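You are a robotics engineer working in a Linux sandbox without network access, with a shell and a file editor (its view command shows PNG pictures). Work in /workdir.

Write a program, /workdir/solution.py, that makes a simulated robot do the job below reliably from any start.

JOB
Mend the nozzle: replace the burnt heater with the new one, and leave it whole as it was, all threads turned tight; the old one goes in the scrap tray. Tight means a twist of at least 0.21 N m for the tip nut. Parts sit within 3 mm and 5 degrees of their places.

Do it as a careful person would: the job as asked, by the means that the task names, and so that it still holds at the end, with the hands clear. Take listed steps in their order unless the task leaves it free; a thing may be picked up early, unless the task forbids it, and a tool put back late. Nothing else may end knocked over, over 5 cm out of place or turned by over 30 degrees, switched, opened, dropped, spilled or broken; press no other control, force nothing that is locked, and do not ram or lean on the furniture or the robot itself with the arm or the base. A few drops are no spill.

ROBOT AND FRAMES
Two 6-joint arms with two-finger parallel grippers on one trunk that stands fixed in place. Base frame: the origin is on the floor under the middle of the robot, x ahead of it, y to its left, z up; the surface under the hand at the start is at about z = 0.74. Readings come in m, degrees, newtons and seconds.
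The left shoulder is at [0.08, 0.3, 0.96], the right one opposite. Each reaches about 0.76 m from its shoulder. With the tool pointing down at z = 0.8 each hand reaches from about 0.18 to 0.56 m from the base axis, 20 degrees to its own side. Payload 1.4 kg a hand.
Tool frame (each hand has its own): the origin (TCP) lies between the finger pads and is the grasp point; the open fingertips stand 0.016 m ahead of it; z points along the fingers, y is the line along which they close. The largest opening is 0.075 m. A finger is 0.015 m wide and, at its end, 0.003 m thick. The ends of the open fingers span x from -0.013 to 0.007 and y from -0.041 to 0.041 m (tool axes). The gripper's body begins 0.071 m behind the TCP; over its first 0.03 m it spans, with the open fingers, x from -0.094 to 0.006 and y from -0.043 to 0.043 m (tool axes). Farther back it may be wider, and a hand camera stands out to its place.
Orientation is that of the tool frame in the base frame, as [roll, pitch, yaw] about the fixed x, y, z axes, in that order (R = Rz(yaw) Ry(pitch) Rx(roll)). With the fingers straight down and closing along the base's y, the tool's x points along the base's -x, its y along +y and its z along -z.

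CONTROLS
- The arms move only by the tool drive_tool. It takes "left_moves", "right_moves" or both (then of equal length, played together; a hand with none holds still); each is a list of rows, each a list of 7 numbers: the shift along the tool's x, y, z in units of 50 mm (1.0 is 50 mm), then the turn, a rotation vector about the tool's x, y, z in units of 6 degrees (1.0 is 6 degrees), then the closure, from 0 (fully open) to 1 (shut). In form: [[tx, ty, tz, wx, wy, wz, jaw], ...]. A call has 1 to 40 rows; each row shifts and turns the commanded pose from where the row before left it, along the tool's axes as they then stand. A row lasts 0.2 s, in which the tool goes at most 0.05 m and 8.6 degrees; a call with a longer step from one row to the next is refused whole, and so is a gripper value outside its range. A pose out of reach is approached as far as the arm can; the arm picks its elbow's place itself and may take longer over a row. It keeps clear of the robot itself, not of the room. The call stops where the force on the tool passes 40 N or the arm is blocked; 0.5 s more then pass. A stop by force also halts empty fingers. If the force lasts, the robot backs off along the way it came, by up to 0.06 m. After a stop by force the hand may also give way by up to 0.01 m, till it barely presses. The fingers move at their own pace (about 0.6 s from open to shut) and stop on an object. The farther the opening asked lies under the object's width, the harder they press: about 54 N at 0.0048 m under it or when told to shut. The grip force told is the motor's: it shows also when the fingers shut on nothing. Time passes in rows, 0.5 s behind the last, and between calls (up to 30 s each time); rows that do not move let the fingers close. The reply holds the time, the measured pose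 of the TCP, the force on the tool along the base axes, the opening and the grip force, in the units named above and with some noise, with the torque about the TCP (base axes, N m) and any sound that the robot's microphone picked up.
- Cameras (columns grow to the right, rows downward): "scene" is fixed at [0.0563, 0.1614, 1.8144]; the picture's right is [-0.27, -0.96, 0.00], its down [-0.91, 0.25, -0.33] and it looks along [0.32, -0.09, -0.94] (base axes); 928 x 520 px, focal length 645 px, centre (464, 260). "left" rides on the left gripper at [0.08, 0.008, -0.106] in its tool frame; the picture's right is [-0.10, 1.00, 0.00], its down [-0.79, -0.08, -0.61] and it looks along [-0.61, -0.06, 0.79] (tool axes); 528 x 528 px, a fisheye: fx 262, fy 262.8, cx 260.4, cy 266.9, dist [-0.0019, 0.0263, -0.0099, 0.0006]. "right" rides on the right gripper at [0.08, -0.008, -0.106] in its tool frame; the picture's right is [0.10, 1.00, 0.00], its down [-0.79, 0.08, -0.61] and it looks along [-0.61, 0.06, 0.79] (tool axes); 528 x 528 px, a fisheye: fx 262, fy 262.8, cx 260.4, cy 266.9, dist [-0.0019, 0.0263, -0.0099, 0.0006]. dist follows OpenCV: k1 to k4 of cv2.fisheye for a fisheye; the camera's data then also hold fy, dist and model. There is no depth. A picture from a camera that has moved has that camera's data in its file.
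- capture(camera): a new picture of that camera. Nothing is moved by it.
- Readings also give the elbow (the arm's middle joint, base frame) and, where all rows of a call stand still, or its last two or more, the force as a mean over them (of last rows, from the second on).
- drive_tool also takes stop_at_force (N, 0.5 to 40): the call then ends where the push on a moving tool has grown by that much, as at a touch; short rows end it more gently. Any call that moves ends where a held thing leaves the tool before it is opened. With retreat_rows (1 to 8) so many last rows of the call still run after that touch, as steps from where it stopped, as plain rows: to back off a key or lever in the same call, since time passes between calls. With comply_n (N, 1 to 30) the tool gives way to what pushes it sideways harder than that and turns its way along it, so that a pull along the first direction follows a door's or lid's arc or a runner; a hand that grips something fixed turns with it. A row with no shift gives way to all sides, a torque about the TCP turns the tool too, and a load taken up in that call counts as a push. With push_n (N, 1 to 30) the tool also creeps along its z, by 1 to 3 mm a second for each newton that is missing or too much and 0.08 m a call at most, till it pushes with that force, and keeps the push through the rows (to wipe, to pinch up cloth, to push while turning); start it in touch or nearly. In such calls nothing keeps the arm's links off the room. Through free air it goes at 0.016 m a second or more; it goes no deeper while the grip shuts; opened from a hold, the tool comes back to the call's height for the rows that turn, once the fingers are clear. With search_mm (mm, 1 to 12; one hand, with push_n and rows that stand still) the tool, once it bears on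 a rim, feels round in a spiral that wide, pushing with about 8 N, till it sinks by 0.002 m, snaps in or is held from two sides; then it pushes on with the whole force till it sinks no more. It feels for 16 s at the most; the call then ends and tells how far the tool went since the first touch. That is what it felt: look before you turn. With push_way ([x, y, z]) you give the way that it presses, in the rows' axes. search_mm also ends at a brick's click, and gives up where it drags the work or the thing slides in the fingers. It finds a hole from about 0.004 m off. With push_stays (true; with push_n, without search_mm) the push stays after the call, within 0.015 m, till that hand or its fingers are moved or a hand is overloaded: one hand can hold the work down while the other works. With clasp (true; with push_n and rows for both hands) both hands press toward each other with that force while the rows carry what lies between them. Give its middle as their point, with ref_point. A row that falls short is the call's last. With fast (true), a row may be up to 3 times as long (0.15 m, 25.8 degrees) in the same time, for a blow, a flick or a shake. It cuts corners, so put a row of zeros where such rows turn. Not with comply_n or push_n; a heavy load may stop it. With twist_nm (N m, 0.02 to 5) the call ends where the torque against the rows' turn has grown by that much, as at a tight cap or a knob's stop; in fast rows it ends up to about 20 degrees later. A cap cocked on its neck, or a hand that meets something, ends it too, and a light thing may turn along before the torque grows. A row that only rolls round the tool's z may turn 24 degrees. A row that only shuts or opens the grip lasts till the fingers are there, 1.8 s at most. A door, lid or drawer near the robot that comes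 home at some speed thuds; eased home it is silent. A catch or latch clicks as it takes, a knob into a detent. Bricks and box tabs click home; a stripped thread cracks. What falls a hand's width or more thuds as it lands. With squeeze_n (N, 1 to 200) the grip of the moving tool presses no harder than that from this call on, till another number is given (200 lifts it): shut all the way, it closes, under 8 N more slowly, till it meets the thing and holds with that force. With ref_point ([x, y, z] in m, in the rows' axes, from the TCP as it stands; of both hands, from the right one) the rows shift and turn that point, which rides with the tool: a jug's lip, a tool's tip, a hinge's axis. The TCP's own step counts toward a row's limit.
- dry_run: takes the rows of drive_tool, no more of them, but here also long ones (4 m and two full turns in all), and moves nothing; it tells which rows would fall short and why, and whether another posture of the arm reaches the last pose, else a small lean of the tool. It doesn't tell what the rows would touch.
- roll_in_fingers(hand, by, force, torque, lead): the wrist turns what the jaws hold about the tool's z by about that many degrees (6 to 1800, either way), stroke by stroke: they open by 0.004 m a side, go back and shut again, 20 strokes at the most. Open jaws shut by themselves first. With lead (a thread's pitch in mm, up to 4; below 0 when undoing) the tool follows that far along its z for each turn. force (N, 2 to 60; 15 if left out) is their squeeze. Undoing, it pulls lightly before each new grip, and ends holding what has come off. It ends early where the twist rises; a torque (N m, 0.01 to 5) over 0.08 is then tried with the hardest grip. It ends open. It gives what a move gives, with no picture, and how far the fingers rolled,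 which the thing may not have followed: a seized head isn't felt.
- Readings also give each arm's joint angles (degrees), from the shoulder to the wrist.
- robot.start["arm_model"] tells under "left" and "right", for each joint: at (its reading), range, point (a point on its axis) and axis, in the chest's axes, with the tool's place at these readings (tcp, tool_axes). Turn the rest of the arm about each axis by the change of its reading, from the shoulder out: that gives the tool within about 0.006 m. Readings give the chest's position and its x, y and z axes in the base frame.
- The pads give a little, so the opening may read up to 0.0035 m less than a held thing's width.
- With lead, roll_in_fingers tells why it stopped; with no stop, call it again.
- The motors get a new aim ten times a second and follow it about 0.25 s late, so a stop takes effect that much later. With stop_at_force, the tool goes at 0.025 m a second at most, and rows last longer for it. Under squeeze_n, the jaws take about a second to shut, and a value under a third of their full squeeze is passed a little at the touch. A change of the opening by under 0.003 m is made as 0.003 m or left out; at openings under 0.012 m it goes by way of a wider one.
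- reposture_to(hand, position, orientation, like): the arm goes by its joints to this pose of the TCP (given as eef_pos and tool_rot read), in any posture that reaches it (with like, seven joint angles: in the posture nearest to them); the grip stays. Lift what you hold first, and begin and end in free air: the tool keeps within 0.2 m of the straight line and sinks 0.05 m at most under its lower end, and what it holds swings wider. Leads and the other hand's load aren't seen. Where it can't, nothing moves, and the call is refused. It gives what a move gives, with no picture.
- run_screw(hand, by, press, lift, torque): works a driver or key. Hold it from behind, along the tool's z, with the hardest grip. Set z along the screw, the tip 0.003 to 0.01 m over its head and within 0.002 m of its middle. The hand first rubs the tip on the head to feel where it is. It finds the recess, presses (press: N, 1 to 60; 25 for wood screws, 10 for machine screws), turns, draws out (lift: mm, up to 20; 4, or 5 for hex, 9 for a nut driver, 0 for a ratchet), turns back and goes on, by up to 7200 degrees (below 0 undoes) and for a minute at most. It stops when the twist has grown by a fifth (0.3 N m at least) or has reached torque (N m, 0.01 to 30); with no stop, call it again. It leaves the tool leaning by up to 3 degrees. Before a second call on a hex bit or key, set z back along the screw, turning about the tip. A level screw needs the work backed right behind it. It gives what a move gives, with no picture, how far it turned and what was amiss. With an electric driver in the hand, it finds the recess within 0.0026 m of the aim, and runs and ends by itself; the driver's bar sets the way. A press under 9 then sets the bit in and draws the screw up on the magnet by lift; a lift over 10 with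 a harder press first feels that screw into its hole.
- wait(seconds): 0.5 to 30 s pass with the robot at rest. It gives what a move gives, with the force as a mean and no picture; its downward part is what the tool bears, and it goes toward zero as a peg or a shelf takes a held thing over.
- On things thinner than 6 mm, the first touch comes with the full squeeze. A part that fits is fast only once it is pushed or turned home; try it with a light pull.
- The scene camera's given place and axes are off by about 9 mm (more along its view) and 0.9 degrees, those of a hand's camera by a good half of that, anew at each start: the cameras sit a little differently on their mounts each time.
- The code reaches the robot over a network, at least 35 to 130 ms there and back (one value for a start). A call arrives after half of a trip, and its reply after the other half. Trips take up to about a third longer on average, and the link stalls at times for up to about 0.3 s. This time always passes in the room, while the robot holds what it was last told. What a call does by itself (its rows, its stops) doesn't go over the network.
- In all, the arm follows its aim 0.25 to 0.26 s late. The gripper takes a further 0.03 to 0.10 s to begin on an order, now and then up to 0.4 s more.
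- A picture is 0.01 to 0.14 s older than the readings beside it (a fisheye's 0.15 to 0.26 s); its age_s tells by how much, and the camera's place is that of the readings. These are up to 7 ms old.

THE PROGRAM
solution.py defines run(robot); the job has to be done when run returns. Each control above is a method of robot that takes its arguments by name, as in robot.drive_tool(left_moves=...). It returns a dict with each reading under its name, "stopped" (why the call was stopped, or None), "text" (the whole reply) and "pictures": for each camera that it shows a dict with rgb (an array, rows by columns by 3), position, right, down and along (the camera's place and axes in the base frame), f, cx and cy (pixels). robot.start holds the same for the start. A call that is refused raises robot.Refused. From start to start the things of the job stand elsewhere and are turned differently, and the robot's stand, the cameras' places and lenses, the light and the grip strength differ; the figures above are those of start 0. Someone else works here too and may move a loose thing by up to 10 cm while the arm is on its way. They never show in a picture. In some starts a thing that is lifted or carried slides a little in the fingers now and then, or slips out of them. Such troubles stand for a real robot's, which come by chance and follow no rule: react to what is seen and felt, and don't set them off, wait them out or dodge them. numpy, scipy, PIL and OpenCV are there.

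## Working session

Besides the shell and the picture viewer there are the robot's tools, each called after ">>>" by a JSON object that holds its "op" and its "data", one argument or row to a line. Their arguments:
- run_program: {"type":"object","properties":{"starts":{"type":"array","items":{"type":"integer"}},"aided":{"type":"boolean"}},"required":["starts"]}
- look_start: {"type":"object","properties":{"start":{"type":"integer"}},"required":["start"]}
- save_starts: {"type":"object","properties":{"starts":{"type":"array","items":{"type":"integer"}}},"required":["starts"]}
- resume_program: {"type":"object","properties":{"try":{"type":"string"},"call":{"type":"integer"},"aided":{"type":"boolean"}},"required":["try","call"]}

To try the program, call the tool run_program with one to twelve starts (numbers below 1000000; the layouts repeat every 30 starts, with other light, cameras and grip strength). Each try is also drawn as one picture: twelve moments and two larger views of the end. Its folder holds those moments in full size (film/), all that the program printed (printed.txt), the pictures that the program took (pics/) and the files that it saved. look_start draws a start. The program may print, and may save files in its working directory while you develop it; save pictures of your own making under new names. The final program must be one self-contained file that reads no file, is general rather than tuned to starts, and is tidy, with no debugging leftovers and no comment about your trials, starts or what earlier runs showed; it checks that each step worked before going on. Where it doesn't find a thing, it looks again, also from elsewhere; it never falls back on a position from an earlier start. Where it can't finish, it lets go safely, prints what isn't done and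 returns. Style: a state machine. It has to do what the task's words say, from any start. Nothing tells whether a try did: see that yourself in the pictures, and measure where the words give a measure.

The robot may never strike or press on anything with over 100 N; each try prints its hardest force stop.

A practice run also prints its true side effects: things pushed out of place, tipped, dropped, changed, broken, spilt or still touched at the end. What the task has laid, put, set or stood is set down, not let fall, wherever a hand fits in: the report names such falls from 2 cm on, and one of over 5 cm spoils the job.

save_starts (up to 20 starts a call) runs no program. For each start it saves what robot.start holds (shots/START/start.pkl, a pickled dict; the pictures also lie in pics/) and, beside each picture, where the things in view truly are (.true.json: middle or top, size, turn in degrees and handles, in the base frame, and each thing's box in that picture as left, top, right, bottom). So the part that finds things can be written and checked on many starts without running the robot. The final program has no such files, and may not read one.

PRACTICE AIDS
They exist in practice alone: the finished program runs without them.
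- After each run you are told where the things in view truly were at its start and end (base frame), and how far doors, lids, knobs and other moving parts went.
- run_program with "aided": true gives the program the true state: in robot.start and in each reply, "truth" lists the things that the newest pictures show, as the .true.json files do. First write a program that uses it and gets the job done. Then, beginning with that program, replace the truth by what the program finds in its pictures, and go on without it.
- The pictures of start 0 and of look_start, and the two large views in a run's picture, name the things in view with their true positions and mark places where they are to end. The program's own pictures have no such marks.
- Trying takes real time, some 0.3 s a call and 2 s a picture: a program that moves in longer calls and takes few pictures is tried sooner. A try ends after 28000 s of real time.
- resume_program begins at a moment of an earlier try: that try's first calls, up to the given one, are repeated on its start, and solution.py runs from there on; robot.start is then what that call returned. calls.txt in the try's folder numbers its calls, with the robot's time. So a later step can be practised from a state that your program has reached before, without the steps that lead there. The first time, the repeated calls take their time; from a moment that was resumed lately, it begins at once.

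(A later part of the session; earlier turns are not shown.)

```bash
cd /workdir/dev; sed -n 1,330p f_job.py
```

```text
# ---------------------------------------------------------------------------
# The job, as a state machine: each state returns the next one
# ---------------------------------------------------------------------------
ORDER = [NEW_HEATER, TUBE, RING, NUT, CAP]
TILTS = (20, 25, 30, 35)
STEEP_TILT = 42
SQUEEZE = 40
OVER_POST = POST_TOP + 0.022
OVER_TABLE = 0.065
THREAD_PITCH = 1.5 * MM
THREAD_END = NUT.seat + 9.5 * MM
NUT_TORQUE = 0.48
MOST_TROUBLES = 20
MOST_STATES = 240


class Job:
    def __init__(self, robot):
        self.refused = robot.Refused
        self.arms = [Arm(robot, "left"), Arm(robot, "right")]
        self.room = Room()
        self.fixture = None
        self.tray = None
        self.stack = [OLD_HEATER, TUBE, RING, NUT, CAP]
        self.seated = True
        self.tight = False
        self.loose = {}
        self.misses = []
        self.part = None

    def run(self, state):
        troubles = 0
        for _ in range(MOST_STATES):
            try:
                state = state()
            except (Trouble, self.refused) as trouble:
                print(f"Trouble: {trouble}.")
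                troubles += 1
                state = self.recover
            if state is None or troubles > MOST_TROUBLES:
                break
        self.wind_up()

    def wind_up(self):
        """Set down what the hand still holds, take it out of the way, and say what isn't done."""
        arm = self.arm
        for step in (self.free_hand, self.park, self.put_down_here):
            with contextlib.suppress(Trouble, self.refused):
                if arm.hold or step == self.free_hand:
                    step()
        with contextlib.suppress(Trouble, self.refused):
            self.stow(arm)
        undone = [f"the {part.name} isn't fitted" for part in ORDER if part not in self.stack]
        undone += [] if self.seated else [f"the {self.stack[-1].name} isn't on its seat"]
        undone += [] if self.tight else ["the tip nut isn't tightened"]
        undone += [] if self.scrapped else ["the burnt heater isn't in the scrap tray"]
        print(f"Not done: {'; '.join(undone)}." if undone else "The nozzle is mended.")

    # -- What is known ------------------------------------------------------
    @property
    def post(self):
        return self.fixture[:3, 3]

    @property
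    def worker(self):
        return self.arms[0]

    @property
    def scrapped(self):
        where = self.loose.get(OLD_HEATER)
        if where is None or self.tray is None:
            return False
        return over(self.tray, 0.055, 0.04, OLD_HEATER.middle(where))

    def lay(self, part, where):
        self.loose[part] = where
        self.room.put(part, apply(where, part.hull))

    def forget(self, part):
        self.loose.pop(part, None)
        self.room.solids.pop(part, None)

    def doubt(self, part, point):
        """What is taken off a sighting of the part for each time that it turned out not to be there."""
        return 0.12 * sum(missed is part and length((place - point)[:2]) < 0.025 for missed, place in self.misses)

    def post_site(self, level):
        return Site(self.post + level * UP, OVER_POST - level, ("post",))

    def table_site(self, part, point):
        foot = self.room.floor_under(point)
        return Site(foot, OVER_TABLE, (part, "plate") if foot[2] > TABLE_Z + TRAY_FLOOR else (part,))

    def tray_sites(self, arm):
        """The tray's middle, and the place in it that is nearest to the arm."""
        nearest = np.clip(apply(inverse(self.tray), arm.base), [-0.025, -0.012, 0], [0.025, 0.012, 0])
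        return [self.table_site(OLD_HEATER, apply(self.tray, spot)) for spot in (np.zeros(3), nearest)]

    # -- Looking ------------------------------------------------------------
    def look(self):
        """Take a picture, and learn from it how the part sits in the hand and where the hand is."""
        arm = self.arm
        picture = arm.photo()
        if arm.hold:
            where, arm.hold.shown = find_in_hand(picture, arm.hold.part, arm.load, arm.pose)
            if arm.hold.shown > 0.55:
                arm.hold.inhand = inverse(arm.pose) @ where
            picture = picture.covered([apply(inverse(arm.mount) @ arm.hold.inhand, arm.hold.part.hull)])
        nozzle = STACK if CAP in self.stack else BARE_TIP
        for reaches in ((5, 3, 2, 2), (20, 12, 8, 5, 3, 2, 2)):
            seen, marks = fit_hand(picture, arm.pose, arm.mount, self.fixture, nozzle, reaches)
            picture.sighted = marks >= 150
            if picture.sighted:
                arm.calibration.learn(arm.q, arm.play, seen)
                picture.pose = arm.pose @ arm.mount
                break
        self.room.see(picture)
        return picture

    def vantages(self, target):
        """Take the hand to places from which its camera sees the table round a target."""
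        arm = self.arm
        radial, distance = arm.heading_to(target), length((target - arm.base)[:2])
        for back, swivel in ((0.06, 0), (0.02, 50), (0.02, -45), (0.13, 0)):
            point = arm.base + np.clip(distance - back, 0.3, 0.48) * direction(radial)
            tool = hand_at([*point[:2], TABLE_Z + 0.21], radial + swivel, 22)
            if arm.joints_for(tool) is not None and self.room.clearances(tool, hand_balls(arm.gap)).min() > 0.02:
                self.room.travel(arm, tool)
                yield

    def register(self, target):
        """Find the fixture with an arm that hasn't seen it yet; the first sight of it fixes its place."""
        arm = self.arm
        for _ in self.vantages(target):
            picture = arm.photo()
            guess, score = find_plate(picture)
            if score < 0.2:
                continue
            seen, marks = fit_hand(picture, arm.pose, arm.mount, guess, STACK, (16, 10, 6, 4, 3, 2, 2))
            if marks < 90:
                continue
            if self.fixture is None:
                self.fixture = nudged(seen, difference(arm.pose, seen) * [1, 1, 0, 0, 0, 1]) @ inverse(seen) @ guess
            if guess[:3, 0] @ self.fixture[:3, 0] < 0:
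                guess = guess @ pose(rotation=turn([0, 0, 180]))
            arm.calibration.learn(arm.q, arm.play, self.fixture @ inverse(guess) @ seen)
            return True
        return False

    def stow(self, arm):
        side = math.copysign(1, arm.base[1])
        self.room.travel(arm, hand_at([0.33, side * 0.42, TABLE_Z + 0.215], side * 24, 10))

    def use(self, arm):
        """Hand the space over the table to one arm."""
        if arm is not self.arm:
            self.stow(self.arm)
            self.arm = arm
        if self.fixture is not None and not arm.calibration.sightings and not self.register(self.post):
            raise Trouble(f"the {arm.side} camera doesn't find the fixture")

    def spot(self, picture, part, around, radius, fallen=False, least=0.28):
        """Whether the picture shows a loose part near a point; if so its place is noted."""
        for score, where in search_part(picture, part, around, radius, fallen, self.room):
            if score > least + self.doubt(part, part.middle(where)):
                self.lay(part, where)
                return True
        return False

    def spot_tray(self, picture):
        tray, score = find_tray(picture)
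        if score > 0.35:
            self.tray = tray
            self.room.put_tray(tray)
        return score > 0.35

    def on_post(self, part, lowest, highest, least=0.45):
        """Look at the post: the part's pose on it between two levels, or None."""
        where, share = find_on_post(self.look(), part, self.post, np.arange(lowest, highest, 0.5 * MM))
        return where if share > least else None

    def nut_place(self, level, corners, slack=4 * MM):
        """The nut's level and the heading of its corners, corrected by a look if it shows."""
        where = self.on_post(NUT, max(level - slack, NUT.seat - 2 * MM), level + slack)
        return (level, corners) if where is None else (where[2, 3] - TABLE_Z, bearing(where[:3, 0]))

    # -- Handling -----------------------------------------------------------
    def grip(self, part, squeeze=SQUEEZE):
        """Shut the jaws; whether they stop at the part's width."""
        self.arm.relax()
        self.arm.set_gap(0.0, squeeze_n=squeeze)
        return self.arm.grips(part) and self.arm.gap < 2 * part.radius + 3 * MM

    def lower(self, foot, heading, step):
        """Lower the held part toward foot until it meets something; how far above foot it then is."""
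        arm = self.arm
        aim = height = arm.level + TABLE_Z - foot[2]
        while aim > -0.014 and height - aim < 6 * MM:
            aim -= step
            arm.move(arm.hold.tool(foot + aim * UP, heading), step=step)
            height = arm.level + TABLE_Z - foot[2]
        return height

    def let_go(self, rise):
        arm = self.arm
        part = arm.hold.part
        arm.relax()
        arm.hold = None
        arm.set_gap(open_gap(part))
        arm.move(raised(arm.pose, rise))

    def set_down(self, site, heading):
        """Set the held part down at a site, and see how it rests there."""
        arm, hold = self.arm, self.arm.hold
        arm.move(hold.tool(site.foot + 9 * MM * UP, heading))
        height = self.lower(site.foot, heading, 3 * MM)
        if abs(height) > 0.012:
            raise Trouble(f"the {hold.part.name} came to rest {height / MM:.0f} mm off the surface")
        self.let_go(site.rise)
        picture = self.look()
        if hold.lean or not self.spot(picture, hold.part, site.foot, 0.025):
            if not self.spot(picture, hold.part, site.foot, 0.075, fallen=True):
                raise Trouble(f"the {hold.part.name} doesn't show where it was set down")

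    def free_hand(self):
        """Lift the hand straight up, open unless it holds a loose part; whether it was at the post."""
        arm = self.arm
        if arm.hold and arm.hold.part in self.stack:
            arm.hold = None
        arm.relax()
        if not arm.hold and arm.jaw == 1:
            arm.set_gap(open_gap(self.part))
        at_post = self.fixture is not None and length((arm.pose[:3, 3] - self.post)[:2]) < 0.04
        below = arm.pose[2, 3] - TABLE_Z - arm.level if arm.hold else 0.01
        q = self.room.lifted(arm, arm.q, arm.pose, below + (OVER_POST if at_post else OVER_TABLE))
        arm.move(arm.calibration.forward(q, arm.play), step=0.01)
        return at_post

    def put_down_here(self):
        arm = self.arm
        self.lower(self.room.floor_under(arm.hold.part.middle(arm.load)), arm.heading, 4 * MM)
        self.let_go(OVER_TABLE)

    def stroke_range(self):
        """The hold, and the headings between which the hand can turn the nut."""
        arm, body = self.worker, hand_balls(open_gap(NUT))
        radial = arm.heading_to(self.post)
        for span, tilt, offset in itertools.product((120, 60), (15, 20, 25), (0, -10, 10, -20, 20, -30, 30)):
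            hold = Hold.planned(NUT, tilt)
            headings = radial + offset + np.linspace(-span / 2, span / 2, 5)
            tools = [hold.tool(self.post + level * UP, heading) for heading in headings for level in (NUT.seat, POST_TOP)]
            if (all(self.room.clearances(tool, body, ("post",)).min() > 0.015 for tool in tools)
                    and all(arm.joints_for(tool) is not None for tool in tools)):
                return hold, headings[0], headings[-1]
        raise Trouble("the hand has no room to turn the nut")

    def swing(self, hold, level, heading, **options):
        """Turn the hand about the post to a heading."""
        arm = self.arm
        start = heading + wrapped(arm.heading - heading)
        count = max(1, math.ceil(abs(heading - start) / (20 if options.get("fast") else 7.5)))
        goals = [hold.tool(self.post + level * UP, h) for h in np.linspace(start, heading, count + 1)[1:]]
        return arm.move(*goals, swing=25, **options)

    def reach_nut(self, hold, heading):
        """Bring the open jaws down round the nut; its level and the heading of its corners."""
        arm = self.arm
        if length((arm.pose[:3, 3] - self.post)[:2]) > 0.012 or arm.pose[2, 3] > TABLE_Z + POST_TOP:
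            arm.set_gap(open_gap(NUT))
            self.room.travel(arm, hold.tool(self.post + (POST_TOP + 0.015) * UP, heading))
        level, corners = self.nut_place(THREAD_END if self.scrapped else NUT.seat, arm.heading, 0.012)
        arm.move(hold.tool(self.post + level * UP, arm.heading))
        return level, corners

    def grip_nut(self, hold, level, heading, squeeze, look):
        """Swing the open jaws to a pair of flats and shut them; the level and heading at which they hold."""
        self.swing(hold, level, heading, fast=True)
        if look:
            level, corners = self.nut_place(level, heading)
            heading += wrapped(corners - heading, 60)
            self.arm.settle(hold.tool(self.post + level * UP, heading), 1.4)
        if not self.grip(NUT, squeeze):
            self.lose_top()
        return level, heading

    def lose_top(self):
        part, self.seated = self.stack.pop(), True
        raise Trouble(f"the jaws shut to {self.arm.gap / MM:.0f} mm, not on the {part.name}")

    def torque_up(self, hold, level, heading, last):
        """Turn the gripped nut on in small steps, up to a heading; whether it takes the full torque."""
        arm = self.arm
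        while heading > last:
            heading -= 3
            self.swing(hold, level, heading)
            prised = arm.gap > NUT.width + 1 * MM
            if arm.torque[2] > (0.3 if prised else NUT_TORQUE) and arm.lag[5] < -2.0:
                return True
        return False

    def plan_pick(self, part):
        """The arm, tilt and heading for a loose part; a grasp that also serves its next place comes first."""
        where = self.loose[part]
        source = self.table_site(part, part.middle(where))
        tilts = (*TILTS, STEEP_TILT) if stands(where) else (STEEP_TILT, 35, 25, 15, 0, -15)
        plans = []
        for tilt, arm in itertools.product(tilts, self.arms):
            heading = self.room.heading_for(arm, part, source, partial(grasp, part, where, tilt=tilt))
            if heading is not None:
                goals = self.tray_sites(arm) if part is OLD_HEATER else [self.post_site(part.seat)] * (arm is self.worker)
                direct = stands(where) and tilt in TILTS and self.room.first_fit(arm, Hold.planned(part, tilt), goals)
                plans.append((not direct, arm is not self.worker, len(plans), arm, tilt, heading))
        if not plans:
            raise Trouble(f"no hand can get at the {part.name}")
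        return min(plans)[3:]

    def plan_parking(self):
        """A bare site for the held part and the heading there; one that the other arm has to take goes between the arms."""
        arm, hold = self.arm, self.arm.hold
        shared = hold.part is OLD_HEATER or arm is not self.worker
        takers = self.arms if shared else [arm]
        ideal = np.array([0.36, 0, TABLE_Z]) if shared else self.post + [-0.06, math.copysign(0.14, arm.base[1]), 0]
        spots = sorted(self.room.free_spots(), key=lambda spot: length(spot - ideal))
        for limits in ((-35, 55), (-25, 48), (-15, 42), (0, 35)):
            hold.lean = hold.tilt - np.clip(hold.tilt, *limits)
            for spot in spots[:20] + spots[20:160:4]:
                sites = [self.table_site(hold.part, spot)]
                plan = self.room.first_fit(arm, hold, sites)
                if plan and all(self.room.first_fit(taker, Hold.planned(hold.part, 25), sites) for taker in takers):
```

```bash
cd /workdir/dev; sed -n 331,645p f_job.py; cat x_dev.py
```

```text
                    return plan
        raise Trouble(f"there is no bare place for the {hold.part.name}")

    # -- States -------------------------------------------------------------
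    def survey(self):
        """Find the fixture, and from round it the leaflet, the tray and the new heater."""
        for arm in self.arms:
            arm.move(raised(arm.pose, max(0.0, TABLE_Z + 0.215 - arm.pose[2, 3])))
        self.stow(self.arms[1])
        for arm in self.arms:
            if self.fixture is None:
                self.use(arm)
                self.register(np.array([0.44, math.copysign(0.18, arm.base[1]), TABLE_Z]))
        if self.fixture is None:
            print("The nozzle is nowhere to be seen.")
            return None
        self.room.put_fixture(self.fixture)
        self.arms.sort(key=lambda arm: length(self.post - arm.base))
        self.use(self.worker)
        pictures = []
        for _ in self.vantages(self.post):
            pictures.append(self.look())
            leaflet, score = find_leaflet(pictures)
            if score > 0.3:
                self.room.put("leaflet", apply(leaflet, LEAFLET))
            self.spot_tray(pictures[-1])
        for picture in pictures:
            if self.spot(picture, NEW_HEATER, self.post, 0.35, least=0.35):
                break
        return self.choose

    def choose(self):
        if "post" not in self.room.solids:
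            return self.survey
        missing = [part for part in ORDER + [OLD_HEATER] if part not in self.stack and part not in self.loose]
        if missing or self.tray is None:
            self.part = missing[0] if missing else None
            return self.seek
        if OLD_HEATER in self.stack or not self.seated:
            self.part = self.stack[-1]
            return self.unscrew if self.part is NUT else self.take_off
        if self.stack[-1:] == [NUT] and not self.tight:
            self.part = NUT
            return self.tighten
        if self.scrapped and self.stack == ORDER:
            return self.inspect
        self.part = ORDER[len(self.stack)] if self.scrapped else OLD_HEATER
        return self.pick_up

    def seek(self):
        """Look for the part, or for the tray: first under the hand, then all over the table."""
        part = self.part
        places = [(self.arm, self.arm.pose[:3, 3])]
        for arm in self.arms:
            places += [(arm, np.array([0.45, math.copysign(y, arm.base[1]), TABLE_Z])) for y in (0.1, 0.35, 0.0)]
        for arm, target in places:
            self.use(arm)
            for _ in self.vantages(target):
                picture = self.look()
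                if self.spot(picture, part, target, 0.3, True, 0.38) if part else self.spot_tray(picture):
                    return self.choose
        print(f"The {part.name if part else 'scrap tray'} is nowhere to be seen.")
        return None

    def take_off(self):
        """Grip the topmost part, to draw it off the post."""
        part, arm = self.part, self.worker
        self.use(arm)
        site = self.post_site(part.seat)
        holds = [Hold.planned(part, tilt) for tilt in TILTS]
        if part is OLD_HEATER:
            holds.sort(key=lambda hold: self.room.first_fit(arm, hold, self.tray_sites(arm)) is None)
        hold = next((hold for hold in holds if self.room.first_fit(arm, hold, [site])), None)
        if hold is None:
            raise Trouble(f"the hand has no room to take off the {part.name}")
        _, heading = self.room.first_fit(arm, hold, [site])
        arm.set_gap(open_gap(part))
        highest = part.seat + 2 * MM if self.seated else POST_TOP
        above = max(OVER_POST + 0.01 - part.grip, highest + 0.005)
        self.room.travel(arm, hold.tool(self.post + above * UP, heading))
        where = self.on_post(part, part.seat - 2 * MM, highest)
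        where = pose(site.foot if where is None or self.seated else where[:3, 3])
        arm.move(hold.tool(where[:3, 3] + 0.004 * UP, heading))
        self.look()
        arm.settle(hold.tool(where[:3, 3], heading))
        if not self.grip(part):
            self.misses.append((part, self.post))
            self.lose_top()
        arm.hold = Hold(part, where, arm.pose)
        return self.draw_off

    def draw_off(self):
        """Lift the held part straight up until it is clear of the post."""
        arm, part = self.arm, self.arm.hold.part
        self.seated = False
        arm.move(arm.hold.tool(self.post + OVER_POST * UP, arm.heading), step=0.008)
        if arm.level < POST_TOP + 5 * MM:
            raise Trouble(f"the {part.name} doesn't come off")
        self.stack.pop()
        self.seated = True
        self.look()
        return self.deliver

    def unscrew(self):
        """Turn the nut back stroke by stroke, until it comes up at a light pull."""
        arm = self.worker
        self.use(arm)
        hold, low, high = self.stroke_range()
        level, corners = self.reach_nut(hold, (low + high) / 2)
        self.tight = False
        for stroke in range(round(3600 / (high - low))):
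            level, heading = self.grip_nut(hold, level, low + (corners - low + 8) % 60 - 8, 50, stroke % 4 == 0)
            level += THREAD_PITCH * (high - heading) / 360
            self.swing(hold, level, high)
            if level > THREAD_END - 2 * MM:
                before = arm.pose
                arm.move(hold.tool(self.post + (level + 0.01) * UP, high))
                if arm.pose[2, 3] > before[2, 3] + 5 * MM:
                    arm.hold = Hold(NUT, pose(self.post + level * UP), before)
                    return self.draw_off
                arm.relax()
            corners = arm.heading
            arm.set_gap(open_gap(NUT))
        raise Trouble("the tip nut doesn't come off its thread")

    def pick_up(self):
        """Take a loose part, looking at it twice on the way down."""
        part = self.part
        arm, tilt, heading = self.plan_pick(part)
        if arm is not self.arm:
            self.use(arm)
            return self.pick_up
        arm.set_gap(open_gap(part))
        fallen = not stands(self.loose[part])
        tool = grasp(part, self.loose[part], heading, tilt)
        self.room.travel(arm, raised(tool, OVER_TABLE))
        for rise in (0.032, 0.0):
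            picture, middle = self.look(), part.middle(self.loose[part])
            if not any(self.spot(picture, part, middle, radius, fallen) for radius in (0.025, 0.125)):
                self.forget(part)
                self.misses.append((part, middle))
                raise Trouble(f"the {part.name} isn't where it was")
            before, tool = tool, grasp(part, self.loose[part], heading, tilt)
            if length(difference(tool, before) * np.repeat([1 / 0.012, 1 / 35], 3)) > 1:
                arm.move(raised(before, OVER_TABLE))
                return self.choose
            arm.move(raised(tool, rise), step=0.012)
        arm.settle(tool)
        where = self.loose[part]
        self.forget(part)
        if not self.grip(part):
            self.misses.append((part, part.middle(where)))
            raise Trouble(f"the jaws shut to {arm.gap / MM:.0f} mm, not on the {part.name}")
        arm.hold = Hold(part, where, arm.pose)
        self.misses.clear()
        arm.move(raised(arm.pose, OVER_TABLE))
        self.look()
        return self.deliver

    def deliver(self):
        arm, hold = self.arm, self.arm.hold
        if not 5 < hold.tilt < STEEP_TILT - 3:
            return self.park
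        if hold.part is OLD_HEATER:
            return self.scrap
        if arm is self.worker and OLD_HEATER not in self.stack:
            return self.put_on
        return self.park

    def park(self):
        """Stand the held part on bare table, as nearly upright as the hand can."""
        arm = self.arm
        for _ in range(6):
            site, heading = self.plan_parking()
            self.room.travel(arm, arm.hold.tool(site.foot + site.rise * UP, heading))
            tilt = arm.hold.tilt
            self.look()
            if self.room.is_bare(site.foot) and abs(arm.hold.tilt - tilt) < 6:
                self.set_down(site, heading)
                return self.choose
        raise Trouble(f"no place for the {arm.hold.part.name} stays bare")

    def scrap(self):
        """Stand the burnt heater in the tray."""
        arm = self.arm
        plan = self.room.first_fit(arm, arm.hold, self.tray_sites(arm))
        if plan is None:
            return self.park
        site, heading = plan
        self.room.travel(arm, arm.hold.tool(site.foot + site.rise * UP, heading))
        tray, tilt = self.tray, arm.hold.tilt
        if not self.spot_tray(self.look()):
            self.tray = None
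            raise Trouble("the scrap tray isn't where it was")
        if length((self.tray - tray)[:3, 3]) > 8 * MM or abs(arm.hold.tilt - tilt) > 6:
            return self.deliver
        self.set_down(site, heading)
        return self.choose

    def put_on(self):
        """Thread the held part onto the post and lower it to its seat, feeling round where it catches."""
        arm, hold = self.arm, self.arm.hold
        part = hold.part
        plan = self.room.first_fit(arm, hold, [self.post_site(part.seat)])
        if plan is None:
            return self.park
        heading, tilt = plan[1], hold.tilt
        self.room.travel(arm, hold.tool(self.post + OVER_POST * UP, heading))
        self.look()
        if abs(hold.tilt - tilt) > 6:
            return self.deliver
        arm.move(hold.tool(self.post + (POST_TOP + 0.01) * UP, heading))
        arm.settle(hold.tool(self.post + (POST_TOP + 0.008) * UP, heading), 2.0)
        if not self.look().sighted or hold.shown < 0.55:
            raise Trouble(f"the post or the {part.name} in the hand doesn't show clearly")
        rest = {NUT: THREAD_END, CAP: CAP.seat + 4 * MM}.get(part, part.seat)
        level, arm.heard = part.entry + 4 * MM, ""
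        for aside in ((0, 0), (0, 0), (1.5, 0), (-1.5, 0), (0, 1.5), (0, -1.5)):
            axis = self.post + turn([0, 0, heading]) @ [*aside, 0] * MM
            arm.move(hold.tool(axis + level * UP, heading), step=0.006)
            arm.settle(hold.tool(axis + level * UP, heading))
            height = self.lower(axis + rest * UP, heading, 4 * MM)
            if height < 2.5 * MM:
                return {NUT: self.start_nut, CAP: self.press_cap}.get(part, self.leave_on)
            level = rest + height + 5 * MM
        raise Trouble(f"the {part.name} stops {height / MM:.0f} mm above its seat")

    def leave_on(self):
        """Let go of the part on the post, and see that it is on its seat."""
        arm, part = self.arm, self.arm.hold.part
        self.stack.append(part)
        self.seated = False
        self.let_go(TABLE_Z + OVER_POST + 0.01 - arm.pose[2, 3])
        where = self.on_post(part, part.seat - 3 * MM, part.seat + 0.012)
        if where is not None and where[2, 3] > TABLE_Z + part.seat + 2.5 * MM:
            raise Trouble(f"the {part.name} sits {(where[2, 3] - TABLE_Z - part.seat) / MM:.0f} mm above its seat")
        self.seated = True
        return self.choose

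    def start_nut(self):
        """Give the nut its first turn, pressing lightly."""
        arm = self.arm
        _, low, _ = self.stroke_range()
        self.stack.append(NUT)
        self.swing(arm.hold, arm.level - 3 * MM, low, twist_nm=0.25)
        self.let_go(0.0)
        return self.tighten

    def tighten(self):
        """Run the nut down stroke by stroke; where the twist rises, turn on in small steps until it is tight."""
        arm = self.worker
        self.use(arm)
        hold, low, high = self.stroke_range()
        level, corners = self.reach_nut(hold, (low + high) / 2)
        for stroke in range(round(3600 / (high - low))):
            level, heading = self.grip_nut(hold, level, high - (high - corners + 8) % 60 + 8, SQUEEZE, stroke % 4 == 0)
            if stroke == 8 and level > THREAD_END - 1.5 * MM:
                break
            level = max(NUT.seat, level - THREAD_PITCH * (heading - low) / 360)
            free = level > NUT.seat + 0.8 * MM and self.swing(hold, level - 2 * MM, low, twist_nm=0.2)
            fast = not free and self.torque_up(hold, level - 1 * MM, low + wrapped(arm.heading - low), low)
            arm.relax()
            corners = arm.heading
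            arm.set_gap(open_gap(NUT))
            if fast:
                arm.move(raised(arm.pose, POST_TOP + 0.015 - level))
                self.tight = self.nut_place(level, corners)[0] < NUT.seat + 2 * MM
                if self.tight:
                    return self.choose
                break
        self.seated = False
        raise Trouble("the tip nut doesn't run down to its seat")

    def press_cap(self):
        """Push the cap down the tip until it snaps home."""
        arm, hold = self.arm, self.arm.hold
        heading = arm.heading
        for depth in range(4, 57, 4):
            if "snap" in arm.heard or "click" in arm.heard:
                return self.leave_on
            arm.move(hold.tool(self.post + (CAP.seat - depth * MM) * UP, heading))
        if arm.level > CAP.seat + 2 * MM:
            raise Trouble("the tip cap doesn't snap home")
        return self.leave_on

    def inspect(self):
        """A last look at the tray, in case the burnt heater has been moved."""
        self.use(self.worker)
        for _ in self.vantages(self.tray[:3, 3]):
            picture = self.look()
            if self.spot_tray(picture) and self.spot(picture, OLD_HEATER, self.tray[:3, 3], 0.15, least=0.38):
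                break
        return None if self.scrapped else self.choose

    def recover(self):
        """Free the hand; a part that it still holds is set down, to be taken afresh."""
        at_post = self.free_hand()
        if self.arm.hold:
            return self.park
        lost = self.part and self.part not in self.stack and self.part not in self.loose
        return self.review if lost and at_post else self.choose

    def review(self):
        """See whether the part that got away has stayed on the post."""
        part, arm = self.part, self.arm
        self.room.travel(arm, hand_at(self.post + (OVER_POST + 0.025) * UP, arm.heading, 20))
        if self.on_post(part, part.seat - 2 * MM, POST_TOP, 0.5 + self.doubt(part, self.post)) is not None:
            self.stack.append(part)
            self.seated = False
        return self.choose


def run(robot):
    job = Job(robot)
    job.run(job.survey)


# ---- development harness ----
import pickle, io, os, time, traceback
np.set_printoptions(precision=4, suppress=True, linewidth=200)
LOG, OUT, STATE = [], open('dev.txt', 'w'), dict(name='', clock=0.0, truth={}, calls=0)
PARTS = {p.name: p for p in (CAP, NUT, RING, TUBE, OLD_HEATER, NEW_HEATER)}
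RESUME = None
STOP_AT = FIRST = None
def say(*a):
    print(f"[{STATE['calls']:4d} {STATE['clock']:6.1f}]", *a, file=OUT, flush=True)
_print = print
def print(*a, **k):
    _print(*a, **k)
    if 'file' not in k: say('>>>', *a)
class Counted:
    def __init__(self, robot): self._r, self.start, self.Refused = robot, robot.start, robot.Refused
    def __getattr__(self, name):
        f = getattr(self._r, name)
        def g(*a, **k):
            r = f(*a, **k); STATE['calls'] += 1; STATE['clock'] = r.get('clock', STATE['clock']); STATE['reply'] = r
            if name == 'capture': STATE['truth'] = {t['name']: t for t in r.get('truth', [])}
            extra = [l for l in r['text'].split('\n') if l and not l.startswith(('left', 'right', 'chest', 'clock'))]
            if name != 'capture' and (extra or r['stopped']): say('   !!', r['stopped'], extra)
            return r
        return g
def angle_between(a, b): return math.degrees(math.acos(np.clip(unit(a) @ unit(b), -1, 1)))
def mm(v): return (np.asarray(v) * 1000).round(1)
def rel(job, p): return mm(np.asarray(p) - job.post) if job.fixture is not None else mm(p)
def true_of(job, name):
    t = STATE['truth'].get(name)
    if t is None: return None
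    ny = round(job.post[1] / 0.05) * 0.05
    R = turn([0, 0, wrapped(bearing(job.fixture[:3, 0]), 180)])
    return R @ (np.array(t['centre']) - [0.48, STATE.get('ny', ny), 0.74]) + job.post, t['tilt']
def wrap(cls, name, after):
    f = getattr(cls, name)
    def g(self, *a, **k):
        r = f(self, *a, **k); after(self, r, *a, **k); return r
    setattr(cls, name, g)
def after_look(job, pic):
    a = job.arm
    for n in ('shield tube', 'tip cap'):
        if 'ny' not in STATE and n in STATE['truth']: STATE['ny'] = round(STATE['truth'][n]['centre'][1] / .05) * .05
    LOG.append(dict(tag=STATE['name'], call=STATE['calls'], side=a.side, pic=pic.data, tool=a.pose, mount=a.mount, gap=a.gap, truth=STATE['truth'], N=job.fixture, ok=pic.sighted,
                    hold=a.hold and (a.hold.part.name, a.hold.inhand), loose={p.name: w for p, w in job.loose.items()}, stack=[p.name for p in job.stack]))
    s = f'  look#{len(LOG)-1} sighted={pic.sighted} trim={(a.calibration.trim*[1e3,1e3,1e3,1,1,1]).round(1)}'
    if a.hold:
        h = a.hold; t = true_of(job, h.part.name)
        s += f' held share={h.shown:.2f} foot_in_tool={mm(h.inhand[:3,3])} axis={h.inhand[:3,2].round(3)} lean={angle_between(a.load[:3,2],UP):.1f} foot={rel(job,a.load[:3,3])}'
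        if t: s += f' err={mm(h.part.middle(a.load)-t[0])} truetilt={t[1]}'
    say(s)
def after_spot(job, r, pic, part, around, radius, fallen=False, least=0):
    t = true_of(job, part.name)
    say(f'  spot {part.name} r={radius} -> {r}', r and mm(job.loose[part][:3, 3]), f"axis={job.loose[part][:3,2].round(2)} err={mm(part.middle(job.loose[part]) - t[0])} truetilt={t[1]} scores={STATE['scores']}" if r and t else ('true', mm(t[0]), t[1], STATE['scores']) if t else '')
def after_send(a, r, commands, rest=0, **k):
    j = STATE['job']
    say(f"      {a.side[0]} n={len(commands)} {'foot' if a.hold else 'grip'}={rel(j, a.load[:3,3] if a.hold else apply(a.pose, GRIP_POINT))} hd={bearing(a.pose[:3,1])-90:.1f} lag={a.lag.round(1)} F={np.round(STATE['reply'][a.side+'_wrist_force'],0)} Mz={a.torque[2]} gap={a.gap*1000:.1f} {k or ''}")
wrap(Job, 'look', after_look); wrap(Job, 'spot', after_spot); wrap(Arm, 'send', after_send)
wrap(Job, 'spot_tray', lambda j, r, p: say('  tray', r, r and mm(j.tray[:3, 3])))
_sp = search_part
def search_part(*a):
    r = _sp(*a); STATE['scores'] = [(round(float(s), 2), round(float(w[2, 2]))) for s, w in r[:4]]; return r
DROPS = {}
_follow = Arm.follow
def follow(arm, path, *a, **k):
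    key = (STATE['name'], arm.hold and arm.hold.part.name)
    if DROPS.get(key) and len(path) > 6:
        n = max(1, min(len(path) - 2, round(DROPS[key].pop(0) * len(path))))
        _follow(arm, path[:n]); name = arm.hold.part.name; arm.hold = None
        arm.jaw = 1 - (arm.gap + .008) / FULL_GAP; _follow(arm, path[n:n + 2]); arm.set_gap(0.0)
        raise Trouble(f'(test drop) the {name} has left the fingers')
    return _follow(arm, path, *a, **k)
Arm.follow = follow
_fop = find_on_post
def find_on_post(pic, part, post, levels):
    w, s = _fop(pic, part, post, levels); t = STATE['truth'].get(part.name)
    say(f'  on_post {part.name} at {mm(w[:3,3]-post)} yaw={bearing(w[:3,0])%60:.1f} lean={angle_between(w[:3,2],UP):.1f} share={s:.2f}', t and f"true z={(t['centre'][2]-.74-part.height/2)*1000:.1f} yaw={t['yaw']%60} tilt={t['tilt']}")
    return w, s
class P(pickle.Pickler):
    def persistent_id(self, o):
        if isinstance(o, Counted): return ('robot',)
        if isinstance(o, Part): return ('part', o.name)
        if isinstance(o, type) and globals().get(o.__name__) is o and o.__module__ == Job.__module__: return ('class', o.__name__)
class U(pickle.Unpickler):
    def persistent_load(self, i): return STATE['robot'] if i[0] == 'robot' else PARTS[i[1]] if i[0] == 'part' else globals()[i[1]]
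class Halt(BaseException): pass
def staged(name):
    f = getattr(Job, name)
    def g(job):
        STATE['name'] = name
        with open(f"cp_{STATE['calls']}.pkl", 'wb') as o: P(o).dump((job, name, STATE.get('ny')))
        say(f"== {name} part={job.part and job.part.name} arm={job.arm.side} stack={len(job.stack)} cpu={time.process_time():.0f}")
        if STOP_AT and STOP_AT(job, name): raise Halt
        return f(job)
    setattr(Job, name, g)
for _n in 'survey seek take_off draw_off unscrew pick_up park scrap put_on leave_on start_nut tighten press_cap inspect recover review wind_up'.split():
    if hasattr(Job, _n): staged(_n)
def run(robot):
    robot = STATE['robot'] = Counted(robot)
    try:
        if RESUME:
            job, name, ny = U(open(f'/workdir/runs/{RESUME[0]}/cp_{RESUME[1]}.pkl', 'rb')).load(); STATE['calls'] = RESUME[1]
            if ny is not None: STATE['ny'] = ny
        else:
            job, name = Job(robot), 'survey'
        STATE['job'] = job
        job.run(FIRST(job, name) if FIRST else getattr(job, name))
    except Halt: pass
    except Exception: print(traceback.format_exc())
    finally:
        pickle.dump(LOG, open('log.pkl', 'wb'))
        _print('end', STATE['name'], 'clock', STATE['clock'], 'calls', STATE['calls'])
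```

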